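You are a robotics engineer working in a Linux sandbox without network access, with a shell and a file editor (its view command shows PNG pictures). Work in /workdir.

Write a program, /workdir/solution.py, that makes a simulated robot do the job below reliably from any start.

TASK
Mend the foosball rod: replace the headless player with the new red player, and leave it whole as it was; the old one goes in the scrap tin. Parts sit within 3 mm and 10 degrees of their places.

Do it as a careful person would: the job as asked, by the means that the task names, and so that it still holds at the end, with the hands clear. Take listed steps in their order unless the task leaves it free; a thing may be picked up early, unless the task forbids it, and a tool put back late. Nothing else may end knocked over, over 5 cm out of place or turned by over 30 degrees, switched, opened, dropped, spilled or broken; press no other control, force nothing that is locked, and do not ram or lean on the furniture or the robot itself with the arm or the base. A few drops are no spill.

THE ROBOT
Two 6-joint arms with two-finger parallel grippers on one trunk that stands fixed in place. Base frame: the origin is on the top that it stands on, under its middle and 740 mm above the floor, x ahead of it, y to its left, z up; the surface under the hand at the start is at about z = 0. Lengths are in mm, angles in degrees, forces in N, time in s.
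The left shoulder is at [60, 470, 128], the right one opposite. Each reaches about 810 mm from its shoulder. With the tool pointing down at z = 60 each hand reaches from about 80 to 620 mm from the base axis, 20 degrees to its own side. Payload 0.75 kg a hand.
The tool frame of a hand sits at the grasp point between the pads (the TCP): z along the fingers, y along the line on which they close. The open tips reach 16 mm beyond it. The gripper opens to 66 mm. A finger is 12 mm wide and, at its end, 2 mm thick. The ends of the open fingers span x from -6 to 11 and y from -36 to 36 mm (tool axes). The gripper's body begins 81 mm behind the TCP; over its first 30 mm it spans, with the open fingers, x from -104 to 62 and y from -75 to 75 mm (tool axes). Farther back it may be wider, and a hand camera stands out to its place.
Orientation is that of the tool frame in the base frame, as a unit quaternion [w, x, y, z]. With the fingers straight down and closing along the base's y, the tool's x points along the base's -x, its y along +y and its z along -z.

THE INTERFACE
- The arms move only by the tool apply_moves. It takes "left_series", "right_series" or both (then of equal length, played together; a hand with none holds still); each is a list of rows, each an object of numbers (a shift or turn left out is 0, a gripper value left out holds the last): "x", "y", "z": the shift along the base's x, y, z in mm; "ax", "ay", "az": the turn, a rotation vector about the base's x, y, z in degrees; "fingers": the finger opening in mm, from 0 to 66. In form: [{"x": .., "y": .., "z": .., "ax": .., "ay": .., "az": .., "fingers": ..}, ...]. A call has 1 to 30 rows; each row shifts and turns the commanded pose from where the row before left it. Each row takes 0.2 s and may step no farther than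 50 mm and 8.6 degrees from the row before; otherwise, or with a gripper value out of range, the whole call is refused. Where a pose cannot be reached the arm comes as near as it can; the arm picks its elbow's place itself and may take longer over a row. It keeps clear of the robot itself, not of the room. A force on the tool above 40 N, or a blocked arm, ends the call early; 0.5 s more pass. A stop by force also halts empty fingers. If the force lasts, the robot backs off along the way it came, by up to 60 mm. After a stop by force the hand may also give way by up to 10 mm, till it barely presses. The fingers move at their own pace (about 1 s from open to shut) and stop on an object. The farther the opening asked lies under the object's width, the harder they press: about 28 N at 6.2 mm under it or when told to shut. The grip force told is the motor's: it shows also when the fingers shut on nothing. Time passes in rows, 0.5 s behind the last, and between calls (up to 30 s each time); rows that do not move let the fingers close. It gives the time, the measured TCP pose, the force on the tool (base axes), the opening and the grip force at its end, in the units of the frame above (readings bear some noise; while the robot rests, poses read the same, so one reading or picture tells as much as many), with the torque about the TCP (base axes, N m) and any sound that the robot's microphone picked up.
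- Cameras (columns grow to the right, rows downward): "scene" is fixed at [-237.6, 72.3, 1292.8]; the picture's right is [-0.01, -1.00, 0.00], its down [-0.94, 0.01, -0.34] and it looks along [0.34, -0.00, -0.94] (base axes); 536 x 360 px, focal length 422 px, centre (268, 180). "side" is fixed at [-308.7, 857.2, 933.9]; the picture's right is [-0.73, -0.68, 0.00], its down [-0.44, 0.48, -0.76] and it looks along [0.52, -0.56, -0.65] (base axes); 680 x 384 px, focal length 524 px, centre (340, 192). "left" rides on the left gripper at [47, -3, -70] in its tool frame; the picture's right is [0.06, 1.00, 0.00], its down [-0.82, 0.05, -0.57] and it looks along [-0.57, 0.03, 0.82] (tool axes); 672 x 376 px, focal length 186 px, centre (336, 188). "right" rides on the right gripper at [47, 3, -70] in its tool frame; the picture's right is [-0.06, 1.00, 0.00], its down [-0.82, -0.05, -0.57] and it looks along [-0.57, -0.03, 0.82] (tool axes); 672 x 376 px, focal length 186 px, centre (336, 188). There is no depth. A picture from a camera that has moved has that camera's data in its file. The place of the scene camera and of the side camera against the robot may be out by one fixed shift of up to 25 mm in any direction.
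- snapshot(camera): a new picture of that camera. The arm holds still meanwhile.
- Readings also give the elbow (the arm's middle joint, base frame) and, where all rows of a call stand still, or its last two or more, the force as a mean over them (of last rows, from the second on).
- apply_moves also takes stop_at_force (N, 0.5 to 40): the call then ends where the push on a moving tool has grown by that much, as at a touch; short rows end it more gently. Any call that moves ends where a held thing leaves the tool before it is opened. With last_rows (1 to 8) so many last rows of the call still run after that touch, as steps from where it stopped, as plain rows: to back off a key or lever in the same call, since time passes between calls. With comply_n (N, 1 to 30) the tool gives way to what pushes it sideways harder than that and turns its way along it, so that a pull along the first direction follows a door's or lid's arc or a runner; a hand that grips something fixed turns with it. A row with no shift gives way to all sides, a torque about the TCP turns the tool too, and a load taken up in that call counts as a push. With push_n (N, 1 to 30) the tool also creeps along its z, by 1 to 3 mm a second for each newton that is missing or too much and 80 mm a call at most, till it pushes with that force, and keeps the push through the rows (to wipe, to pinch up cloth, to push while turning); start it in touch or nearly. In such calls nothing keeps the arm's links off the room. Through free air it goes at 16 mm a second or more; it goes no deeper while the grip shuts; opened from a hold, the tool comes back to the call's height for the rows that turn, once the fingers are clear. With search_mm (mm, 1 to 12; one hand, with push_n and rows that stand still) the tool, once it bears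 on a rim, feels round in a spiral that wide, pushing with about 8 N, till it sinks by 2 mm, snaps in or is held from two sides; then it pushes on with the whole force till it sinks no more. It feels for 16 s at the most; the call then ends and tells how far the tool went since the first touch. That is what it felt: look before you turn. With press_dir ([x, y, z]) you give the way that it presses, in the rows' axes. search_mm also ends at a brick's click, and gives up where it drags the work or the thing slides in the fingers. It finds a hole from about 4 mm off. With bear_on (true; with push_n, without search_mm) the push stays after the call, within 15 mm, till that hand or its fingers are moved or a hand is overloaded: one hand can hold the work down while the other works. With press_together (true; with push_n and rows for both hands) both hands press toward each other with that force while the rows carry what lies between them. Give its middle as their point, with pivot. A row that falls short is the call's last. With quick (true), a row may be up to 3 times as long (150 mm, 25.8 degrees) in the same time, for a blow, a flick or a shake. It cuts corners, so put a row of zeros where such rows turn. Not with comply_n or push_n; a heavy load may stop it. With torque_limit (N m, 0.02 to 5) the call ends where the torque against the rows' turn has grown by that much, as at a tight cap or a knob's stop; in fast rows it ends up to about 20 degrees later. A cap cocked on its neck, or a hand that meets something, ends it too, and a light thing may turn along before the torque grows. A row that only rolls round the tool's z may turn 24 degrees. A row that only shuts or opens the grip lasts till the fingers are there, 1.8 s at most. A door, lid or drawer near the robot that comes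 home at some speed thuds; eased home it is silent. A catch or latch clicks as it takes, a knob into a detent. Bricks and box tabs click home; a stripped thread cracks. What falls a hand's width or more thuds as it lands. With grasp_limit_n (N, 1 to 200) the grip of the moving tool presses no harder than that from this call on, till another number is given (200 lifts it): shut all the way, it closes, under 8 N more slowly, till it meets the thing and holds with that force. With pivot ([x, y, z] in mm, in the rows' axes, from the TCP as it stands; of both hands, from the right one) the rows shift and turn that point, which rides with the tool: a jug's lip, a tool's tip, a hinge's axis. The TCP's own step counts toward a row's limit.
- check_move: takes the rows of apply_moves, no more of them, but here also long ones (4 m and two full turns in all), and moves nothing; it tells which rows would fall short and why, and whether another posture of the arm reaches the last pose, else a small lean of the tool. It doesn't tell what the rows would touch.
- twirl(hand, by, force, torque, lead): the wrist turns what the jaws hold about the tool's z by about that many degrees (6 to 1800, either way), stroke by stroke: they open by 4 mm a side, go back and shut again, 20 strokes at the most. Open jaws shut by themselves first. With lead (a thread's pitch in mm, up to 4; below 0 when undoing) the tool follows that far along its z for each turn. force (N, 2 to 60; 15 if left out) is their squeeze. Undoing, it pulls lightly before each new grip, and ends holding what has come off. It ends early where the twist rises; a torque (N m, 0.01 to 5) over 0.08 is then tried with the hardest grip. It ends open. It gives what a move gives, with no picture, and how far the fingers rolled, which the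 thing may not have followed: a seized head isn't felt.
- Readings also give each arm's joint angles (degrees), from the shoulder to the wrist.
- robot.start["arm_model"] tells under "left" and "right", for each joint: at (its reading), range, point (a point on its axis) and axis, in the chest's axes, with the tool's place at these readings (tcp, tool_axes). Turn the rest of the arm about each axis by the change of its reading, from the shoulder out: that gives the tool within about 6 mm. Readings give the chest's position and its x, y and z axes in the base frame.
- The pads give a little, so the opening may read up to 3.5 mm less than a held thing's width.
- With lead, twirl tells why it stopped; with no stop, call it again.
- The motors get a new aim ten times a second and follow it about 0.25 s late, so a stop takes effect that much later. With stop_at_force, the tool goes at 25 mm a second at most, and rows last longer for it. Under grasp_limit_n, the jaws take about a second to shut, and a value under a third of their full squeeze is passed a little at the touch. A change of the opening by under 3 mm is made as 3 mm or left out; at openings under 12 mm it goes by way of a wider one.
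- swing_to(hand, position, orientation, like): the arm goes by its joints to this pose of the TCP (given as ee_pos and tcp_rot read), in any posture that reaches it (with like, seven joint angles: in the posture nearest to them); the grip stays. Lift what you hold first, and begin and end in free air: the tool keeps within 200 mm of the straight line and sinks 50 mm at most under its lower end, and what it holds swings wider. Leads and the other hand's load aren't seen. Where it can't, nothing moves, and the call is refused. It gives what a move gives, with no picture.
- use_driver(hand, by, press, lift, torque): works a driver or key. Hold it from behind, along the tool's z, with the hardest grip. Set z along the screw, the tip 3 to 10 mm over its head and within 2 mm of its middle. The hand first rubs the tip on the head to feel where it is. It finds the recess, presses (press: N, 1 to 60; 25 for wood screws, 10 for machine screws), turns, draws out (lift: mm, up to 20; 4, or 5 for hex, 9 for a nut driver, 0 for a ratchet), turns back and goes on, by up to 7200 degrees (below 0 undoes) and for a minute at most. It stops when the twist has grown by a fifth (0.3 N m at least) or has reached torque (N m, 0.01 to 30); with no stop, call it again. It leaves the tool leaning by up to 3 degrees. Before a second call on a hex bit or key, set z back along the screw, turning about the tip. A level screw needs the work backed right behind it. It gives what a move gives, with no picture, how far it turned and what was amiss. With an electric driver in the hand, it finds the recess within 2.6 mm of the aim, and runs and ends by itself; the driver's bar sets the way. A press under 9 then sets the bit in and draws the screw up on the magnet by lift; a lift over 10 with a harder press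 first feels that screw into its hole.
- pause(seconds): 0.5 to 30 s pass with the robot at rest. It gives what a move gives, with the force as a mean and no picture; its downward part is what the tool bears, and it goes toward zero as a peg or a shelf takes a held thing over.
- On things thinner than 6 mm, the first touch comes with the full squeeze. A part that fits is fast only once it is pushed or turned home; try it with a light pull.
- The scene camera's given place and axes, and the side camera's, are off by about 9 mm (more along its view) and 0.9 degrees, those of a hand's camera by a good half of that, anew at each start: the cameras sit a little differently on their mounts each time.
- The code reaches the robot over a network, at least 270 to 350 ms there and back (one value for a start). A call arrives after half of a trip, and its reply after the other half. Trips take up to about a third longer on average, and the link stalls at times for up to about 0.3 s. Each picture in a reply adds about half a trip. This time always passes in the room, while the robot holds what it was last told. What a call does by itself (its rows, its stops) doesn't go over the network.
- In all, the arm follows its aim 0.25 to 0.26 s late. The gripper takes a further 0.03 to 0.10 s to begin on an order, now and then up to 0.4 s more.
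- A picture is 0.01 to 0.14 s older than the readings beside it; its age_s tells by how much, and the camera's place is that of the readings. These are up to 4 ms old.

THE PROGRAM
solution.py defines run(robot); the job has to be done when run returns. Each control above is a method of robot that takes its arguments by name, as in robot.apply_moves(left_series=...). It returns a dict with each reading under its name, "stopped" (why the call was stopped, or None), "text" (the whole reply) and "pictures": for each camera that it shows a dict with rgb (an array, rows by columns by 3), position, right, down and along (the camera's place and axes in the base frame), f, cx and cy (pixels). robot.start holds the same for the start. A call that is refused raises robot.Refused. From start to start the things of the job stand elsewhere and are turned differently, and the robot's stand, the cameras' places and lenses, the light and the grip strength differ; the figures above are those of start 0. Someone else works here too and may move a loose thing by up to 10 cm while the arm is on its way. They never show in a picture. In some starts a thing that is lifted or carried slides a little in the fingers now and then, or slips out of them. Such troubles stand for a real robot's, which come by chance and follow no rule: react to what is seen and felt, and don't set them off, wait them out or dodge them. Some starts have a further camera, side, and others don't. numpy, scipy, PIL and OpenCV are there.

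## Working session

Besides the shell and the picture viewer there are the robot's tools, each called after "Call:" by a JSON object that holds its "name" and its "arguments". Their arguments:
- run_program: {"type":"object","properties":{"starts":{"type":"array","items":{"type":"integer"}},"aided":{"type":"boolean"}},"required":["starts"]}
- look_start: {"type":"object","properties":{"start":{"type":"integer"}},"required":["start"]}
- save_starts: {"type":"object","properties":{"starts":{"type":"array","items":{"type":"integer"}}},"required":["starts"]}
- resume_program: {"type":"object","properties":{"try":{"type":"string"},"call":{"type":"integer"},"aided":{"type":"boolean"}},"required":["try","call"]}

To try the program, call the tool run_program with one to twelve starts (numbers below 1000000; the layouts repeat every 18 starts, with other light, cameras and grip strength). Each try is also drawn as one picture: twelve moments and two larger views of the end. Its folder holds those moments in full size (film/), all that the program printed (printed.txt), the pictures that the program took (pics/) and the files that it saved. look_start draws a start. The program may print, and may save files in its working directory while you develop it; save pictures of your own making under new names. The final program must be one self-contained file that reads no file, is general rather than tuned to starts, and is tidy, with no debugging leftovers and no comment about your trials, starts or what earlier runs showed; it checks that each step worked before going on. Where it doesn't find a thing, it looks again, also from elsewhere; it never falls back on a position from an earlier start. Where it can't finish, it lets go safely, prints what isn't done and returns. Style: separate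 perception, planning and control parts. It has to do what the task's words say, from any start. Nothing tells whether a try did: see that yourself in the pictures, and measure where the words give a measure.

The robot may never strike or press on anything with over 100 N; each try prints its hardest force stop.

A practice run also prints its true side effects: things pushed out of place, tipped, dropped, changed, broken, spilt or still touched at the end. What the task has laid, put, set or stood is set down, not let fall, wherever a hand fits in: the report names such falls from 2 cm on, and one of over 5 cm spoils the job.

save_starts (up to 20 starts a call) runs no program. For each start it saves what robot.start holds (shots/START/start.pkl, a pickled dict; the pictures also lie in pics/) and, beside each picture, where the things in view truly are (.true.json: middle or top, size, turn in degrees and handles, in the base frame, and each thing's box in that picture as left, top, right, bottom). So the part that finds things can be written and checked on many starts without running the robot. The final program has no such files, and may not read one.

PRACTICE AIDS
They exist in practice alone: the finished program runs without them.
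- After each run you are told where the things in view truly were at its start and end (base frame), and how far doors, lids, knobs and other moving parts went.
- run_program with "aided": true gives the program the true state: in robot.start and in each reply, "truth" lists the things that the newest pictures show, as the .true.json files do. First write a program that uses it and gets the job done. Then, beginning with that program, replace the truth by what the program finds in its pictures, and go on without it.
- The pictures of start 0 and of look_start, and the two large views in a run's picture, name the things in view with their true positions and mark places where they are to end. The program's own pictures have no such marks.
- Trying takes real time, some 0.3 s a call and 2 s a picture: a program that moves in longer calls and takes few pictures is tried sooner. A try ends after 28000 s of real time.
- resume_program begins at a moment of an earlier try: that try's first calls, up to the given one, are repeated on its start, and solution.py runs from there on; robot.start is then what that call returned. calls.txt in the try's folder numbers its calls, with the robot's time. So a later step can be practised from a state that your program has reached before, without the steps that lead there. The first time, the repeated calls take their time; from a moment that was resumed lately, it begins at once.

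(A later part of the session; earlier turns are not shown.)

```bash
cd /workdir; cat src/b_shapes.py src/d_world.py
```

```text
# ======================================================================
# Shapes
# ======================================================================

COLOURS = {"wood": (175, 135, 85), "red": (165, 46, 36), "white": (205, 195, 175), "black": (42, 38, 35),
           "yellow": (195, 160, 32), "blue": (50, 85, 120), "steel": (190, 185, 180), "grey": (62, 60, 58),
           "skin": (200, 145, 100), "handle": (130, 90, 45), "mirror": (125, 120, 112), "tin": (140, 135, 125)}


class Solid:
    """A convex piece of one colour. A rough one only hides what lies behind it."""

    def __init__(self, points, colour, rough=False, planes=None):
        self.points, self.colour, self.rough = np.asarray(points, float), colour, rough
        if planes is None:
            planes = np.unique(ConvexHull(self.points).equations.round(5), axis=0)
        self.planes = planes
        self.middle = self.points.mean(axis=0)
        self.radius = np.linalg.norm(self.points - self.middle, axis=1).max()

    def moved(self, T):
        normals = self.planes[:, :3] @ T[:3, :3].T
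        planes = np.c_[normals, self.planes[:, 3] - normals @ T[:3, 3]]
        return Solid(apply(T, self.points), self.colour, self.rough, planes)

    def skin(self, spacing):
        """Points on and just under the surface."""
        low, high = self.points.min(axis=0), self.points.max(axis=0)
        grid = lattice(*(np.linspace(a, b, int((b - a) / spacing) + 2) for a, b in zip(low, high)))
        outside = (grid @ self.planes[:, :3].T + self.planes[:, 3]).max(axis=1)
        return grid[(outside < 1.5) & (outside > -spacing / 2)]


def lattice(*axes):
    return np.stack(np.meshgrid(*axes, indexing="ij"), axis=-1).reshape(-1, len(axes)).astype(float)


def placed(solids, T):
    return [solid.moved(T) for solid in solids]


def skin(solids, spacing=8.0):
    return np.vstack([solid.skin(spacing) for solid in solids])


def block(low, high, colour, rounding=0.0, rough=False):
    low, high = np.array(low, float), np.array(high, float)
    signs = lattice((-1, 1), (-1, 1), (-1, 1))
    ways = (signs[1:] + 1) / 2
    ways /= np.linalg.norm(ways, axis=1, keepdims=True)
    corner = (high - low) / 2 - rounding + rounding * ways
    return Solid(np.unique(((low + high) / 2 + signs[:, None] * corner).reshape(-1, 3), axis=0), colour, rough)


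def turned(profile, colour, at=(0, 0, 0), sides=24, rough=False):
    """A solid of revolution about z, from (radius, z) pairs."""
    a = np.arange(sides) * 2 * np.pi / sides
    rings = [np.c_[r * np.cos(a), r * np.sin(a), np.full(sides, z)] for r, z in profile]
    return Solid(np.vstack(rings) + at, colour, rough)


def dome(middle, radius, start, colour):
    """The part of a ball that lies beyond latitude start, its pole towards x."""
    angles = np.radians(np.linspace(start, 90, 7))
    ball = turned(zip(radius * np.cos(angles), radius * np.sin(angles)), colour, sides=16)
    return ball.moved(pose(middle, rot([0, 90, 0])))


TIP = 16.0  # how far the fingers reach beyond the tool's point
PINCH = 12.0  # where along them they bear on a part
WEDGE = np.array([(4.95, 0, TIP), (4.95, 1.5, TIP), (-4.95, 0, TIP), (-4.95, 1.5, TIP), (13.2, 19.6, -25),
                  (-26.8, 6.06, -45), (14, 6.06, -45), (-8, 19.6, -25), (0, 30, -45)])
KNUCKLE = np.array([(11, 14, -10), (14, 50, -22), (22, 50, -40), (22, 6, -35), (-26, 5.5, -42), (-17, 50, -30),
                    (-10, 14, -10), (-35, 7, -70), (-25, 60, -70), (25, 60, -60), (25, 7, -60)])
FINGERS = {side: [Solid(WEDGE * [1, side, 1], "black"), Solid(KNUCKLE * [1, side, 1], "black", rough=True)]
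           for side in (-1, 1)}


def fingers_at(gap):
    return [solid.moved(pose([0, side * gap / 2, 0])) for side in (-1, 1) for solid in FINGERS[side]]


HEAD = np.array([22.8, 0, 14])


def figure(head):
    """A player: its bore is the z axis, its underside z = 0, its head towards x."""
    solids = [block((-14, -9.3, 0), (10.8, 9.3, 28), "red", 1),
              block((-28, -7.4, 4), (-12, 7.4, 24), "white", 2.5),
              block((-49, -4.85, 8.55), (-26, 4.85, 19.45), "red", 2),
              block((-57, -6.75, 0.2), (-47.3, 6.75, 27.8), "black", 1.5)]
    if head:
        solids += [dome(HEAD, 9.1, -90, "skin"), dome(HEAD, 9.4, 19.7, "black")]
    return solids


def tube(radius, height, chamfer, bore, colour):
    profile = [(radius - chamfer, 0), (radius, chamfer), (radius, height - chamfer), (radius - chamfer, height)]
    return [turned(profile, colour), mouth(bore, height, rough=True), mouth(bore, 0, rough=True)]


def mouth(radius, z, colour="black", rough=False):
    """The opening of a round bore."""
    return turned([(radius, z - 0.05), (radius, z + 0.05)], colour, rough=rough)


class Kind:
    """One sort of part. The first solid is its body, with the bore along z.

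    pinch is the height on it at which it is gripped, and topples are the
    turns that take it from upright to the other ways in which it can lie.
    """

    def __init__(self, solids, pinch, topples, soft=False):
        self.solids, self.pinch, self.soft, self.colour = solids, pinch, soft, solids[0].colour
        length, self.width, self.height = np.ptp(solids[0].points, axis=0)
        self.round, self.reversible = length < self.width + 1, len(topples) == 1
        self.skin = skin(solids)
        self.corners = np.vstack([solid.points for solid in solids])
        self.box = np.array([self.corners.min(axis=0), self.corners.max(axis=0)])
        self.middle = np.array([0, 0, self.height / 2])
        self.rests = [rot(turn) for turn in [(0, 0, 0), *topples]]

    def pinched(self, gap):
        """Its solids between fingers that close along y to this gap."""
        if not self.soft:
            return self.solids
        scale = [1, min(1.0, (gap + 0.6) / self.width), 1]
        return [Solid(solid.points * scale, solid.colour, solid.rough) for solid in self.solids]

    def resting(self, spot, R):
        """Its pose when it is turned by R and touches the level of spot, its middle over that."""
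        T = pose(spot - R @ self.middle, R)
        return raised(T, spot[2] - apply(T, self.corners)[:, 2].min())

    def ups(self, R, near):
        """With its axes at R, the directions that point up in the ways that it can rest; upright comes first."""
        bore = R[:, 2]
        side = near - (near @ bore) * bore
        return [bore, *([side / max(norm(side), 1e-9)] if self.round else [R[:, 1], -R[:, 1]]), -bore]

    def settled(self, spot, R):
        """The pose in which it comes to rest on spot when it is let go with its axes at R."""
        up = max(self.ups(R, UP), key=lambda direction: direction[2])
        return self.resting(spot, rot(turn_between(up, UP)) @ R)


PLAYER = Kind(figure(True), 17.0, [(90, 0, 0)])
HEADLESS = Kind(figure(False), 16.0, [(90, 0, 0)])
SPACER = Kind(tube(9, 26, 1, 6.5, "white"), 12.0, [(0, 90, 0)])
BUFFER = Kind(tube(12.5, 14, 2.1, 6.2, "black"), 8.5, [(0, 90, 0)], soft=True)
CAP = Kind([turned([(10.35, 0), (10.35, 18.6), (7.6, 22)], "yellow"), mouth(5.7, 0)],
           10.0, [(0, 90, 0), (0, 180, 0)])

# The rod's axis is z, the table is z = 0 and the players' heads point towards x.
ROD_TOP = 240.5
PLATE = np.array([59.6, 44.5, 7.35])
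VICE = [block(PLATE * [-1, -1, 0], PLATE, "grey"),
        *(turned([(6.1, 0), (3.7, 2)], "steel", (x, y, 7.35), 12) for x in (-47.2, 47.2) for y in (-32, 32)),
        *(block((x - 9.3, -21.7, 7.35), (x + 9.3, 21.7, 39.6), "blue", 2) for x in (-20.3, 20.3)),
        turned([(14, 7), (14, 55), (10, 62)], "handle", rough=True),
        block((-4, -4, 62), (4, 4, ROD_TOP), "mirror", rough=True)]
STACK = [("lower buffer", BUFFER, 62.0), ("lowest player", PLAYER, 76.0), ("lower spacer", SPACER, 104.0),
         ("headless player", HEADLESS, 130.0), ("upper spacer", SPACER, 158.0), ("top player", PLAYER, 184.0),
         ("upper buffer", BUFFER, 212.0), ("end cap", CAP, 227.0)]
VICE_SKIN = skin(VICE)
WHOLE_ROD = VICE + [solid for _, kind, seat in STACK for solid in placed(kind.solids, pose(seat * UP))]

TIN = np.array([75.0, 55.0, 28.0])  # its upper corner
TIN_FLOOR = 4.0
TIN_OUTSIDE = [block(TIN * [-1, -1, 0], TIN, "tin", 6)]
TIN_SHEETS = [block(low, high, "tin", rough=True).moved(pose(R=spin(yaw))) for yaw in (0, 180) for low, high in (
    ((72, -55, 0), TIN), ((-75, 52, 0), TIN), ((0, -55, 0), (75, 55, TIN_FLOOR - 1)))]
TIN_RIM = lattice(np.linspace(-75, 75, 19), np.linspace(-55, 55, 15), (12, 28))
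TIN_RIM = TIN_RIM[(np.abs(TIN_RIM[:, :2]) == TIN[:2]).any(axis=1)]

# The robot's mast and the bases of its arms, with a margin.
TRUNK = [turned([(radius, 0), (radius, height)], "tin", (x, y, 0), 12, rough=True) for x, y, radius, height in (
    (0, 0, 62, 100), (0, 0, 35, 400), (60, 470, 105, 22), (60, 470, 62, 150), (60, -470, 105, 22), (60, -470, 62, 150))]


class Part:
    """One part. place is "rod", "loose" or "hand", or None while it is lost."""

    def __init__(self, name, kind, T, place):
        self.name, self.kind, self.pose, self.place = name, kind, T, place
        self.grip = self.in_hand = None  # how it was taken, and its pose in the tool's frame
        self.for_rod = kind is not HEADLESS
        self.doubtful = False  # whether it has only been seen from afar where it lies
        self.mirages = []  # spots at which something else looked like it
        self.failed_grips = 0

    def solids(self):
        return placed(self.kind.solids, self.pose)

    def middle(self):
        return apply(self.pose, self.kind.middle)

    def heights(self):
        """The heights of its lowest and its highest point."""
        z = apply(self.pose, self.kind.corners)[:, 2]
        return z.min(), z.max()


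class Bench:
    """What is known of the things on the table."""

    CELL, CORNER, SHAPE = 10.0, np.array([-200.0, -800.0]), (95, 161)

    def __init__(self, stand):
        self.stand, self.tin = stand, None
        self.stack = [Part(name, kind, raised(stand, seat), "rod") for name, kind, seat in STACK]
        self.new = Part("new player", PLAYER, stand, None)
        self.cells = lattice(*map(range, self.SHAPE), [0]) * self.CELL + [*self.CORNER, 0]
        self.bare, self.tall = np.zeros(self.SHAPE, bool), np.zeros((0, 3))
        self.taken = []  # spots that turned out not to be bare

    def move_stand(self, stand):
        self.stand = stand
        for part, (_, _, seat) in zip(self.stack, STACK):
            part.pose = raised(stand, seat)

    def parts(self, *places, but=None):
        return [part for part in [*self.stack, self.new] if part.place in places and part is not but]

    def solids(self, *places, but=None):
        return [solid for part in self.parts(*places, but=but) for solid in part.solids()]

    def held(self):
        return next(iter(self.parts("hand")), None)

    def rod(self, but=None):
        return placed(VICE, self.stand) + self.solids("rod", but=but)

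    def from_rod(self, point):
        return apart(point, self.stand[:3, 3])

    def next_seat(self, but=None):
        """The height at which the next part sits on the rod."""
        return STACK[len(self.parts("rod", but=but))][2]

    def in_tin(self, spot):
        return self.tin is not None and (np.abs(apply(inv(self.tin), spot)) < TIN)[:2].all()

    def ground(self, spot):
        """The point on the table, the tin's floor or the vice's plate under a spot."""
        on_plate = (np.abs(apply(inv(self.stand), spot)) < PLATE)[:2].all()
        return np.r_[spot[:2], TIN_FLOOR if self.in_tin(spot) else PLATE[2] if on_plate else 0.0]

    def obstacles(self, but=None):
        points = [apply(self.stand, VICE_SKIN), self.tall]
        points += [apply(part.pose, part.kind.skin) for part in self.parts("rod", "loose", but=but)]
        return np.vstack(points + ([] if self.tin is None else [apply(self.tin, TIN_RIM)]))

    def chart(self, views):
        """Notes where the table is bare, and takes large pale things on it for tall ones."""
        pale = np.zeros(self.SHAPE, bool)
        for view in views:
            near = np.linalg.norm(self.cells - view.pose[:3, 3], axis=1) < 800
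            shown = (near & view.shows(self.cells, view.fingers + self.rod())).reshape(self.SHAPE)
            pixels = view.project(self.cells).reshape(*self.SHAPE, 2)
            self.bare |= shown & (sample(view.mask("wood"), pixels) > 0.9)
            pale |= shown & (sample(view.mask("white"), pixels) > 0.5)
        known = [np.linalg.norm(self.cells - spot, axis=1) < 130 for spot in (self.tin[:3, 3], np.zeros(3))]
        tall = np.uint8(pale & ~self.bare & ~np.any(known, axis=0).reshape(self.SHAPE))
        tall = cv2.morphologyEx(tall, cv2.MORPH_CLOSE, np.ones((3, 3), np.uint8))
        tall = cv2.morphologyEx(tall, cv2.MORPH_OPEN, np.ones((6, 6), np.uint8))
        edge = self.cells[(tall > cv2.erode(tall, np.ones((3, 3), np.uint8))).ravel()][::3]
        self.tall = (edge[:, None] + np.arange(10, 280, 30)[:, None] * UP).reshape(-1, 3)

    def bare_share(self, spot, radius):
        return self.bare.ravel()[np.linalg.norm(self.cells[:, :2] - spot[:2], axis=1) < radius].mean()


class Eye:
    """Keeps the bench and a hand's true pose up to date with that hand's camera."""

    def __init__(self, robot, arm, calibration, bench):
        self.robot, self.arm, self.calibration, self.bench = robot, arm, calibration, bench
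        self.first = View(robot.start["pictures"][arm.side])
        self.told = inv(arm.pose) @ self.first.pose
        self.mount, self.mount_quality = fit_mount(self.first, self.told, arm.gap)
        self.first.reading = arm.pose, arm.q, arm.gap

    def snapshot(self):
        view = View(self.robot.snapshot(camera=self.arm.side)["pictures"][self.arm.side])
        self.arm.locate(view.pose @ inv(self.told))
        view.reading = self.arm.pose, self.arm.q, self.arm.gap
        if self.mount_quality < 0.75 and self.arm.gap > 60:
            self.mount, self.mount_quality = fit_mount(view, self.told, self.arm.gap)
        return self.place_camera(view)

    def place_camera(self, view):
        read, q, gap = view.reading
        view.hand = self.calibration.true(read, q)
        view.pose, view.fingers = view.hand @ self.mount, placed(fingers_at(gap), view.hand)
        for part in self.bench.parts("hand"):
            part.pose = view.hand @ part.in_hand
        return view

    def around(self, view, but=None):
        """The known solids in a picture, besides the stand and the tin."""
        return view.fingers + TRUNK + self.bench.solids("hand", "loose", but=but)

    def known(self, view, but=None):
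        """All known solids in a picture."""
        tin = [] if self.bench.tin is None else placed(TIN_SHEETS, self.bench.tin)
        return self.around(view, but) + self.bench.rod(but) + tin

    def look(self, rough=False):
        view = self.snapshot()
        view.anchored = self.anchor(view, rough) or not rough and self.anchor(view, True)
        return view

    def anchor(self, view, rough):
        """Learns the hand's true pose from how the picture shows the vice and the rod."""
        rod, others, frame = self.bench.rod(), self.around(view), pose(view.hand[:3, 3])
        if not view.shows(apply(self.bench.stand, [[0, 0, 7.5], [0, 0, 90]]), view.fingers).any():
            return False
        slide = Sketch(view, rod, others).slide(frame, (5, 5, 4, 3, 3, 3), 8) if rough else np.eye(4)
        slack = (8, 8, 6, 3, 3, 3) if rough else (3, 3, 3, 1, 1, 1)
        fit = Fit(view, placed(rod, slide), slide @ frame, slack, others, (8, 6, 4, 3, 2, 2))
        if fit.quality < (0.7 if rough else 0.6) or fit.count < 80:
            return False
        self.calibration.learn(*view.reading[:2], inv(fit.motion @ slide) @ view.hand, fit.information)
        self.place_camera(view)
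        return True

    def meet_stand(self, view, first):
        """Starts the calibration on the stand, if the picture shows it. The first eye says where that is."""
        bench = self.bench
        yaws = range(0, 360, 45) if first else heading(bench.stand[:3, 0]) + np.array([0, 15, -15])
        seen = spot_stand(view, placed(bench.rod(), inv(bench.stand)), yaws, view.fingers)
        if seen is None or seen.quality < 0.6:
            return False
        if first:
            bench.move_stand(pose(apply(seen.pose, ROD_TOP * UP) * [1, 1, 0], spin(heading(seen.pose[:3, 0]))))
        self.calibration.restart(bench.stand[:3, 3])
        self.calibration.learn(*view.reading[:2], bench.stand @ inv(seen.pose) @ view.hand, 0.3 * np.eye(6))
        if not self.anchor(self.place_camera(view), False):
            self.calibration.restart(bench.stand[:3, 3])
        return bool(self.calibration.sights)

    def see_held(self, view, part, just_taken=False):
        """Measures how a part sits in the fingers, in which it may have slid."""
        kind, others, guess = part.kind, self.known(view, part), view.hand @ part.in_hand
        solids, twist = kind.pinched(self.arm.gap), 0.01 if kind.round else 0.7
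        frame = pose(apply(view.hand, PINCH * UP), view.hand[:3, :3])
        slack = (1.2, 0.7, 0.7, 0.2, 0.4, twist) if just_taken else (1.0, 0.7, 1.2, 0.2, 1.2, twist)
        seen = Sighting(view, solids, guess, frame, slack, others)
        for slide in (4, 9):
            if seen.quality < 0.7:
                spread = (slide, 0.5, slide, 0.1, 2.5 * slide, 0.1)
                again = Sighting(view, solids, guess, frame, (3, 0.7, 3, 0.5, 5, twist), others, spread)
                seen = again if again.merit > seen.merit + 0.08 else seen
        if seen.quality < 0.35:
            return False
        part.pose, part.in_hand = seen.pose, inv(view.hand) @ seen.pose
        return True

    def see_on_rod(self, view, part, heights):
        """Looks for a part on the rod at about these heights."""
        others, kind = self.known(view, part), part.kind
        guess = likeliest(view, kind.solids, [raised(self.bench.stand, z) for z in heights], others)
        slack = (0.7, 0.7, 2, 0.3, 0.3, 0.01 if kind.round else 4)
        seen = Sighting(view, kind.solids, guess, guess, slack, others)
        if seen.quality < 0.45 or seen.body < 0.7:
            return False
        part.pose, part.place, part.doubtful = seen.pose, "rod", False
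        return True

    def see_topmost(self, view, part):
        """Looks for a part on the rod, above the others."""
        return self.see_on_rod(view, part, np.arange(self.bench.next_seat(part), ROD_TOP - 4, 6))

    def see_in_place(self, view, part):
        """Looks for a loose part where it was."""
        others = self.known(view, part)
        for rough in (False, True):
            seen = spot_lying(view, part.kind, part.pose, others, rough)
            if seen.merit > 0.72:
                part.pose = seen.pose
                return True
        return False

    def see_anywhere(self, views, part):
        """Looks for a loose part all over these pictures, preferring what is near its last place."""
        def middle(seen):
            return apply(seen.pose, part.kind.middle)

        sightings = [seen for view in views
                     for seen in spot_parts(view, part.kind, self.known(view, part), self.bench.ground)
                     if all(apart(middle(seen), mirage) > 15 for mirage in part.mirages)]
        if sightings:
            part.pose = max(sightings, key=lambda seen: seen.merit - apart(middle(seen), part.middle()) / 2000).pose
            part.place, part.doubtful, part.failed_grips = "loose", True, 0
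        return bool(sightings)

    def sees_bare(self, view, T, kind):
        """Whether the table is bare under and round a part at pose T, as far as the picture shows."""
        middle, radius = apply(T, kind.corners.mean(axis=0)) * [1, 1, 0], 22 if kind.round else 58
        points = middle + lattice(*[np.arange(-radius, radius, 3)] * 2, [0])
        outside = np.abs(apply(inv(T), points) - kind.box.mean(axis=0)) - np.ptp(kind.box, axis=0) / 2
        points = points[(outside.max(axis=1) < 10) & view.shows(points, self.known(view))]
        return len(points) < 10 or sample(view.mask("wood"), view.project(points)[None]).mean() > 0.8

    def see_tin(self, views):
        sightings = [spot_tin(view, self.around(view) + self.bench.rod(), self.bench.tin) for view in views]
        seen = best_of(filter(None, sightings), 0.66)
        if seen:
            self.bench.tin = seen.pose
        return seen is not None

    def hints(self, spot):
        """Rough places at which the fixed cameras show what spot(view, others) looks for."""
        bench, places = self.bench, []
        for camera in ("scene", "side"):
            if camera in self.robot.start["pictures"]:
                view = View(self.robot.snapshot(camera=camera)["pictures"][camera])
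                stand = spot_stand(view, placed(bench.rod(), inv(bench.stand)), [heading(bench.stand[:3, 0])])
                if stand and apart(stand.pose[:3, 3], bench.stand[:3, 3]) < 80:
                    view.pose = shifted(view.pose, (bench.stand[:3, 3] - stand.pose[:3, 3]) * [1, 1, 0])
                others = TRUNK + bench.rod() + bench.solids("loose")
                places += [seen.pose[:3, 3] for seen in spot(view, others) if seen]
        return places
```

```bash
cd /workdir; cat src/c_vision.py
```

```text
# ======================================================================
# Perception
# ======================================================================

class View:
    """A picture, with its colours balanced on the table, and the pose of its camera."""

    # For each label: its darkest and brightest shade, and how closely it keeps its hue.
    LABELS = {"wood": (0.42, 1.6, 1.5), "red": (0.33, 1.6, 1), "white": (0.45, 1.7, 1),
              "black": (0.1, 1.9, 1), "yellow": (0.4, 1.5, 1), "blue": (0.45, 2.0, 1)}
    PASSES_FOR = {"steel": ["white"], "grey": ["black"], "skin": ["wood"], "tin": ["white", "black", "blue"]}

    def __init__(self, picture):
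        axes = np.c_[picture["right"], picture["down"], picture["along"]]
        self.pose = pose(picture["position"], Rotation.from_matrix(axes).as_matrix())
        self.focal = picture["f"]
        self.centre = np.array([picture["cx"] - 0.5, picture["cy"] - 0.5])
        self.image = cv2.GaussianBlur(picture["rgb"].astype(np.float32), (0, 0), 0.6)
        self.size = np.array(self.image.shape[1::-1])
        self.labels, self.masks = None, {}
        self.reading = self.hand = self.fingers = self.anchored = None  # for a hand's camera
        self.balance()

    def balance(self):
        pixels = lattice(np.arange(4, self.size[0], 8), np.arange(4, self.size[1], 8))
        spots, colours = self.on_plane(pixels, 0), self.image[tuple(pixels.astype(int).T[::-1])]
        table = ((np.abs(spots[:, :2] - [250, 0]) < [300, 550]).all(axis=1)
                 & (colours[:, 0] > 1.2 * colours[:, 2]) & (colours[:, 1] > 60))
        if table.sum() > 30:
            self.image *= COLOURS["wood"] / np.median(colours[table], axis=0)

    def label(self):
        """Gives each pixel its nearest colour. White in the shade is only paler than the wood round it."""
        misses, names = [], list(self.LABELS)
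        for name, (darkest, brightest, strictness) in self.LABELS.items():
            rgb = np.float32(COLOURS[name])
            shade = np.clip(self.image @ rgb / (rgb @ rgb), darkest, brightest)
            misses.append(strictness * np.linalg.norm(self.image - shade[..., None] * rgb, axis=-1))
        labels = np.argmin(misses, axis=0)
        red, _, blue = np.moveaxis(self.image, -1, 0)
        tint, wood = (red - blue) / (red + blue + 10), np.float32(labels == names.index("wood"))
        usual = cv2.GaussianBlur(tint * wood, (0, 0), 14) / (cv2.GaussianBlur(wood, (0, 0), 14) + 1e-3)
        pale = (wood > 0) & (tint < 0.78 * usual) | (labels == names.index("white"))
        pale = cv2.morphologyEx(np.uint8(pale), cv2.MORPH_OPEN, np.ones((3, 3), np.uint8))
        return np.where(pale, names.index("white"), labels)

    def mask(self, colour):
        """1 where the picture shows this colour, else 0."""
        if self.labels is None:
            self.labels = self.label()
        if colour not in self.masks:
            wanted = [list(self.LABELS).index(name) for name in self.PASSES_FOR.get(colour, [colour])]
            self.masks[colour] = np.isin(self.labels, wanted).astype(np.float32)
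        return self.masks[colour]

    def inward(self, points):
        return (np.asarray(points, float) - self.pose[:3, 3]) @ self.pose[:3, :3]

    def project(self, points):
        P = self.inward(points)
        return P[..., :2] / np.maximum(P[..., 2:], 1.0) * self.focal + self.centre

    def rays(self, pixels):
        return np.c_[(pixels - self.centre) / self.focal, np.ones(len(pixels))] @ self.pose[:3, :3].T

    def on_plane(self, pixels, z):
        """Where the rays of these pixels meet the level z."""
        rays, eye = self.rays(np.atleast_2d(pixels)), self.pose[:3, 3]
        return eye + rays * (abs(z - eye[2]) / np.maximum(-rays[:, 2], 1e-3))[:, None]

    def inside(self, pixels, border=3):
        return ((pixels > border) & (pixels < self.size - 1 - border)).all(axis=-1)

    def cast(self, solids, pixels):
        """For each pixel, which solid it shows (-1 for none) and how deep."""
        rays, eye = self.rays(pixels), self.pose[:3, 3]
        units = rays / np.linalg.norm(rays, axis=1, keepdims=True)
        depth, who = np.full(len(rays), np.inf), np.full(len(rays), -1)
        for k, solid in enumerate(solids):
            to = solid.middle - eye
            near = np.flatnonzero(to @ to - (units @ to) ** 2 < solid.radius ** 2)
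            if not len(near):
                continue
            rate = rays[near] @ solid.planes[:, :3].T
            rate[rate == 0] = 1e-12
            t = -(solid.planes[:, :3] @ eye + solid.planes[:, 3]) / rate
            enter = np.where(rate < 0, t, 0).max(axis=1)
            hit = (enter < np.where(rate > 0, t, np.inf).min(axis=1)) & (enter < depth[near]) & (enter > 0)
            depth[near[hit]], who[near[hit]] = enter[hit], k
        return who, depth

    def shows(self, points, solids):
        """Which of the points are in the picture and not hidden by the solids."""
        pixels, depth = self.project(points), self.inward(points)[:, 2]
        return self.inside(pixels) & (depth > 10) & (self.cast(solids, pixels)[1] > depth)

    def blobs(self, colour, z, least, most, others=()):
        """The places, at height z, of patches of a colour between these areas, largest first."""
        mask = self.mask(colour).astype(np.uint8)
        if others:
            pixels = np.c_[columns, rows]
            who, depth = self.cast(others, pixels)
            alike = [colour in self.PASSES_FOR.get(solid.colour, [solid.colour]) for solid in others]
            known = np.array([*alike, False])[who] | (depth < self.inward(self.on_plane(pixels, z))[:, 2])
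            mask[rows[known], columns[known]] = 0
            mask = cv2.morphologyEx(mask, cv2.MORPH_OPEN, np.ones((2, 2), np.uint8))
        _, _, stats, middles = cv2.connectedComponentsWithStats(mask)
        if len(stats) < 2:
            return np.zeros((0, 3))
        spots, counts = self.on_plane(middles[1:], z), stats[1:, cv2.CC_STAT_AREA]
        depth, distance = self.inward(spots)[:, 2], np.linalg.norm(spots - self.pose[:3, 3], axis=1)
        areas = counts * depth ** 3 / distance / self.focal ** 2
        fits = (counts > 3) & (areas > least) & (areas < most) & (np.abs(spots[:, :2] - [250, 0]) < [450, 750]).all(1)
        return spots[fits][np.argsort(-areas[fits])]


def sample(image, pixels, border=cv2.BORDER_REPLICATE):
    pixels = np.clip(pixels, -9999, 9999).astype(np.float32)
    return cv2.remap(image, pixels[..., 0], pixels[..., 1], cv2.INTER_LINEAR, borderMode=border)


class Sketch:
    """The coloured points that a body shows to a camera, and a ring of table round it."""

    def __init__(self, view, solids, others=()):
        self.view, self.groups, self.shown = view, [], 0.0
        corners = np.vstack([solid.points for solid in solids])
        if view.inward(corners)[:, 2].min() < 10:
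            return
        low, high = view.project(corners).min(axis=0), view.project(corners).max(axis=0)
        pitch = max(np.sqrt(np.prod(high - low)) / 30, 0.7)
        axes = [np.arange(a - 5 * pitch, b + 5 * pitch, pitch) for a, b in zip(low, high)]
        pixels = lattice(*axes)
        who, depth = view.cast(solids, pixels)
        body = who >= 0
        cover = view.cast(others, pixels)[1]
        seen = body & view.inside(pixels, 0) & (cover > depth)
        if seen.sum() < 6:
            return
        self.shown = seen.sum() / body.sum()

        away = cv2.distanceTransform(np.uint8(~body).reshape(len(axes[0]), -1), cv2.DIST_L2, 3).ravel()
        ring = (away > 1.2) & (away < 4.6) & view.inside(pixels, 0) & np.isinf(cover)
        points = view.pose[:3, 3] + view.rays(pixels) * np.where(body, depth, depth[seen].mean())[:, None]
        colours = np.array(["" if solid.rough else solid.colour for solid in solids])[who]
        for colour in sorted(set(colours[seen]) - {""}):
            self.groups.append((colour, points[seen & (colours == colour)]))
        self.weights = np.sqrt([len(group) for _, group in self.groups])
        self.weights /= self.weights.sum()
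        self.ring = points[ring]

    def agreement(self, motions):
        """How well body and ring match the picture after each of these motions."""
        def share(colour, points):
            moved = points @ motions[:, :3, :3].transpose(0, 2, 1) + motions[:, None, :3, 3]
            return sample(self.view.mask(colour), self.view.project(moved), cv2.BORDER_CONSTANT).mean(axis=1)

        if not self.groups:
            return np.zeros((2, len(motions)))
        body = self.weights @ [share(*group) for group in self.groups]
        return np.array([body, share("wood", self.ring) if len(self.ring) > 5 else body])

    def scores(self, motions):
        body, ring = self.agreement(motions)
        return body * (0.4 + 0.6 * ring)

    def score(self):
        return float(self.scores(np.eye(4)[None])[0])

    def slide(self, frame, spread, rounds=6):
        """The motion, within about spread along and about frame's axes, that scores best."""
        mean, width, count = np.zeros(6), np.array(spread, float), 120
        for _ in range(rounds):
            steps = mean + width * RANDOM.standard_normal((count, 6))
            moves = np.tile(np.eye(4), (count, 1, 1))
            moves[:, :3, :3], moves[:, :3, 3] = rot(steps[:, 3:]), steps[:, :3]
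            scores = self.scores(frame @ moves @ inv(frame)) - 0.004 * ((steps / spread) ** 2).sum(axis=1)
            best = steps[np.argsort(-scores)[:12]]
            mean, width = best.mean(axis=0), 0.25 * width + 0.8 * best.std(axis=0)
        return motion_about(frame, mean)


class Outline:
    """Points on the visible outlines of some solids, and the change of colour across them."""

    def __init__(self, view, solids, others=(), spacing=2.0):
        rims = [(np.zeros(0, int), np.zeros((0, 3)), np.zeros((0, 2)))]
        for k, solid in enumerate(solids):
            if not solid.rough and view.inward(solid.points)[:, 2].min() > 10:
                points, normals = self.rim(view, solid, spacing)
                rims.append((np.full(len(points), k), points, normals))
        who, points, normals = (np.concatenate(column) for column in zip(*rims))
        pixels = view.project(points)
        seen = view.inside(pixels)
        who, points, normals, pixels = who[seen], points[seen], normals[seen], pixels[seen]

        scene = [*solids, *others]
        hits, depths = view.cast(scene, np.vstack([pixels + d * normals for d in (-1.5, -0.1, 1.5)]))
        (within, at, beyond), depth = hits.reshape(3, -1), depths.reshape(3, -1)[2]
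        names = np.array([solid.colour for solid in scene] + ["wood"])
        colours = np.array([COLOURS[name] for name in names], float)
        change, contrast = self.telling_apart(colours[who], colours[beyond])
        seen = ((within == who) & (at == who) & (depth > view.inward(points)[:, 2] - 1)
                & (contrast > 35) & (names[beyond] != "mirror"))
        self.points, self.normals, self.pixels = points[seen], normals[seen], pixels[seen]
        self.change, self.contrast = change[seen], contrast[seen]

    @staticmethod
    def telling_apart(inner, outer):
        """The way through colour space from inner to outer: by hue, which shadows keep, unless one is dark."""
        a, b = (np.linalg.norm(rgb, axis=1, keepdims=True) for rgb in (inner, outer))
        change = np.where(np.minimum(a, b) < 120, outer - inner, outer / b - inner / a)
        change /= np.linalg.norm(change, axis=1, keepdims=True) + 1e-9
        return change, (change * (outer - inner)).sum(axis=1)

    @staticmethod
    def rim(view, solid, spacing):
        pixels, depth = view.project(solid.points), view.inward(solid.points)[:, 2]
        i = cv2.convexHull(pixels.astype(np.float32), returnPoints=False)[:, 0]
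        j = np.roll(i, -1)
        sides = pixels[j] - pixels[i]
        lengths = np.linalg.norm(sides, axis=1) + 1e-9
        ends = np.r_[0, np.cumsum(lengths)]
        marks = np.arange(spacing / 2, ends[-1], spacing)
        side = np.searchsorted(ends, marks) - 1
        i, j, part = i[side], j[side], (marks - ends[side]) / lengths[side]
        part = (part * depth[i] / (part * depth[i] + (1 - part) * depth[j]))[:, None]
        normals = np.c_[sides[side, 1], -sides[side, 0]] / lengths[side, None]
        return solid.points[i] * (1 - part) + solid.points[j] * part, normals

    def find_edges(self, view, reach):
        """How far out along its normal each point's edge lies, and how clear it is."""
        t = np.arange(-reach - 1, reach + 1.01, 0.5)
        strips = sample(view.image, self.pixels[:, None] + t[:, None] * self.normals[:, None])
        profile = np.einsum("ntc,nc->nt", strips, self.change)
        slope, t = profile[:, 2:] - profile[:, :-2], t[1:-1]
        best = (slope * np.exp(-0.5 * (t / (1.2 * reach)) ** 2))[:, 1:-1].argmax(axis=1) + 1
        a, b, c = (slope[np.arange(len(best)), best + d] for d in (-1, 0, 1))
        offset = t[best] + 0.5 * np.clip(0.5 * (a - c) / np.minimum(a - 2 * b + c, -1e-6), -1, 1)
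        return offset, np.clip(b / (0.12 * self.contrast), 0, 1) ** 2 * (b > 0.04 * self.contrast)


class Fit:
    """Finds the motion that lays the outlines of some solids on the edges in a picture.

    slack says by how much they may be off, along and about the axes of frame;
    quality is the share of their outline that ends on edges.
    """

    def __init__(self, view, solids, frame, slack, others=(), reaches=(6, 4, 3, 2, 2)):
        self.motion, self.quality, self.count = np.eye(4), 0.0, 0
        self.information = np.zeros((6, 6))
        prior, now = np.diag(1.0 / np.square(np.array(slack, float))), frame
        for reach in reaches:
            outline = Outline(view, placed(solids, self.motion), others)
            self.count = len(outline.points)
            if self.count < 8:
                self.quality = 0.0
                return
            offset, clear = outline.find_edges(view, reach)
            normals, local = outline.normals, apply(inv(now), outline.points)
            goal = (outline.pixels * normals).sum(axis=1) + offset
            for narrowing in range(2, 6):
                points = apply(now, local)
                P = view.inward(points)
                miss = goal - (view.project(points) * normals).sum(axis=1)
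                pull = np.c_[normals, -(normals * P[:, :2]).sum(axis=1) / P[:, 2]] * view.focal / P[:, 2:]
                pull = pull @ view.pose[:3, :3].T @ now[:3, :3]
                J = np.c_[pull, np.radians(np.cross(local, pull))]
                weight = clear / (1 + (miss * narrowing / reach) ** 2) / max(1.0, reach / 3) ** 2
                self.information = J.T @ (J * weight[:, None])
                so_far = step_between(np.eye(4), inv(frame) @ now)
                change = np.linalg.solve(self.information + prior, J.T @ (weight * miss) - prior @ so_far)
                now = now @ pose(change[:3], rot(change[3:]))
            self.motion = now @ inv(frame)
            self.quality = float((clear * (np.abs(miss) < 1.0)).mean())


class Sighting:
    """A body's pose in one picture, found from a guess: by colours if that is rough, then by edges."""

    def __init__(self, view, solids, guess, frame, slack, others=(), spread=None):
        if spread is not None:
            motion = Sketch(view, placed(solids, guess), others).slide(frame, spread)
            guess, frame = motion @ guess, motion @ frame
        fit = Fit(view, placed(solids, guess), frame, slack, others)
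        self.pose, self.quality = fit.motion @ guess, fit.quality
        sketch = Sketch(view, placed(solids, self.pose), others)
        self.score, self.shown = sketch.score(), sketch.shown
        self.body = sketch.agreement(np.eye(4)[None])[0, 0]
        self.merit = (self.score + 0.5 * self.quality) / 1.5 if self.shown > 0.45 else 0.0


def best_of(sightings, least):
    best = max(sightings, key=lambda sighting: sighting.merit, default=None)
    return best if best is not None and best.merit > least else None


def likeliest(view, solids, poses, others=()):
    return max(poses, key=lambda T: Sketch(view, placed(solids, T), others).score())


def spot_stand(view, solids, yaws=range(0, 360, 45), others=()):
    """The vice with the rod, anywhere in a picture whose camera's pose is only roughly known."""
    caps, jaws = view.blobs("yellow", ROD_TOP, 120, 1200, others), view.blobs("blue", 30, 80, 4000, others)
    sightings = []
    for spot in [*caps[:3], *jaws[:3]]:
        poses = []
        for yaw in yaws:
            T = pose(spot * [1, 1, 0], spin(yaw))
            poses.append(Sketch(view, placed(solids, T), others).slide(raised(T, spot[2]), (12, 12, 6, 3, 3, 15), 4) @ T)
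        T = likeliest(view, solids, poses, others)
        sightings.append(Sighting(view, solids, T, raised(T, 150), (10, 10, 10, 3, 3, 5), others, (4, 4, 5, 2, 2, 5)))
    return best_of(sightings, 0.45)


def spot_tin(view, others=(), last=None):
    poses = [] if last is None else [last]
    for spot in view.blobs("white", 15, 3000, 22000, others)[:4]:
        turns = [pose(spot * [1, 1, 0], spin(yaw)) for yaw in range(0, 180, 20)]
        poses.append(likeliest(view, TIN_OUTSIDE, turns, others))
    slack, spread = (8, 8, 1, 0.1, 0.1, 4), (15, 15, 1, 0.1, 0.1, 8)
    return best_of([Sighting(view, TIN_OUTSIDE, T, T, slack, others, spread) for T in poses], 0.62)


def spot_lying(view, kind, T, others, rough):
    """A part that lies loose at about pose T."""
    yaw_slack = 0.01 if kind.round and abs(T[2, 2]) > 0.7 else 8
    slack, spread = (5, 5, 1, 0.01, 0.01, yaw_slack), (4, 4, 1, 0.01, 0.01, yaw_slack)
    return Sighting(view, kind.solids, T, pose(apply(T, kind.middle)), slack, others, spread if rough else None)


def spot_parts(view, kind, others, ground):
    """All parts of a kind that lie loose, in whatever way. ground(spot) is the point under a spot."""
    found, area = [], kind.width * kind.height
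    for spot in view.blobs(kind.colour, kind.height / 2, 0.2 * area, 4 * area, others)[:8]:
        sightings = []
        for rest in kind.rests:
            yaws = [0] if kind.round and abs(rest[2, 2]) > 0.7 else range(0, 360, 20)
            poses = [kind.resting(ground(spot), spin(yaw) @ rest) for yaw in yaws]
            sightings.append(spot_lying(view, kind, likeliest(view, kind.solids, poses, others), others, True))
        sightings[0].merit += 0.02
        found.append(best_of([seen for seen in sightings if seen.quality > 0.4], 0.6))
    return [seen for seen in found if seen]


def fit_mount(view, told, gap):
    """The hand camera's true pose on the hand, from how it sees the fingers, and how well that fits."""
    view.pose, best = told, None
    for shift in ([0, 0, 0], [6, 0, 0], [-6, 0, 0], [0, 0, 7], [0, 0, -7], [0, 6, 0], [0, -6, 0]):
        fit = Fit(view, placed(fingers_at(gap), pose(shift)), np.eye(4), (15, 15, 15, 0.05, 0.05, 0.05),
                  reaches=(25, 20, 14, 10, 6, 4, 3, 2))
        if best is None or fit.quality > best[1]:
            best = inv(fit.motion @ pose(shift)) @ told, fit.quality
        if best[1] > 0.75:
            break
    return best


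class Calibration:
    """Learns where the fingers truly are, against the vice, for a reading of the arm.

    A Gaussian process: offsets of the joints, of the tool and of the vice's
    assumed place, and a remainder that changes slowly with the pose.
    """

    SPREAD = np.array([0.5, 0.5, 0.5, 2.5, 2.5, 2.5, 4, 3, 3, 1, 1, 1, 30, 30, 1, 0.2, 0.2, 10])
    REMAINDER = np.array([1.0, 1.0, 1.0, 0.25, 0.25, 0.25])
    NOISE = np.array([0.15, 0.15, 0.2, 0.05, 0.05, 0.05])

    def __init__(self, kin):
        self.kin, self.vice, self.sights = kin, np.zeros(3), []
        self.basis = self.places = self.weights = None

    def restart(self, vice):
        self.vice, self.sights = vice, []

    def features(self, read, q):
        tool, world = np.kron(np.eye(2), read[:3, :3]), np.eye(6)
        world[:3, 3:] = -np.radians(cross_matrix(read[:3, 3] - self.vice))
        place = np.r_[read[:3, 3] / 120.0, read[:3, :3].ravel() / 1.2]
        return np.hstack([self.kin.chain(q)[1], tool, world]) * self.SPREAD, place

    def covariance(self, basis, places):
        near = np.exp(-0.5 * ((places[:, None] - self.places) ** 2).sum(axis=2))
        return basis @ self.basis.T + np.kron(near, np.diag(self.REMAINDER ** 2))

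    def learn(self, read, q, true, information):
        noise = np.linalg.inv(information + 1e-4 * np.eye(6)) + np.diag(self.NOISE ** 2)
        self.sights = self.sights[:10] + self.sights[10:][-50:] + [(read, q, true, noise)]
        self.update()

    def update(self):
        bases, places = zip(*(self.features(read, q) for read, q, _, _ in self.sights))
        self.basis, self.places = np.vstack(bases), np.array(places)
        K = self.covariance(self.basis, self.places) + block_diag(*(sight[3] for sight in self.sights))
        self.weights = np.linalg.solve(K, np.concatenate([step_between(s[0], s[2]) for s in self.sights]))

    def recentre(self):
        """Moves the frame onto the robot's own, and returns that motion."""
        x, y, _, _, _, yaw = (self.SPREAD * (self.basis.T @ self.weights))[-6:]
        motion = inv(motion_about(pose(self.vice), np.array([x, y, 0, 0, 0, yaw])))
        self.vice = apply(motion, self.vice)
        self.sights = [(read, q, motion @ true, noise) for read, q, true, noise in self.sights]
        self.update()
        return motion

    def error(self, read, q):
        if not self.sights:
            return np.zeros(6)
        basis, place = self.features(read, q)
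        return self.covariance(basis, place[None]) @ self.weights

    def true(self, read, q):
        return stepped(read, self.error(read, q))

    def reading(self, true, q):
        """The pose and joint angles, near q, that are read when the hand is at pose true."""
        read = true
        for _ in range(3):
            q = self.kin.inverse(read, q)
            if q is None:
                raise NoWay("a pose is out of the arm's reach")
            read = stepped(true, -self.error(read, q))
        return read, q
```

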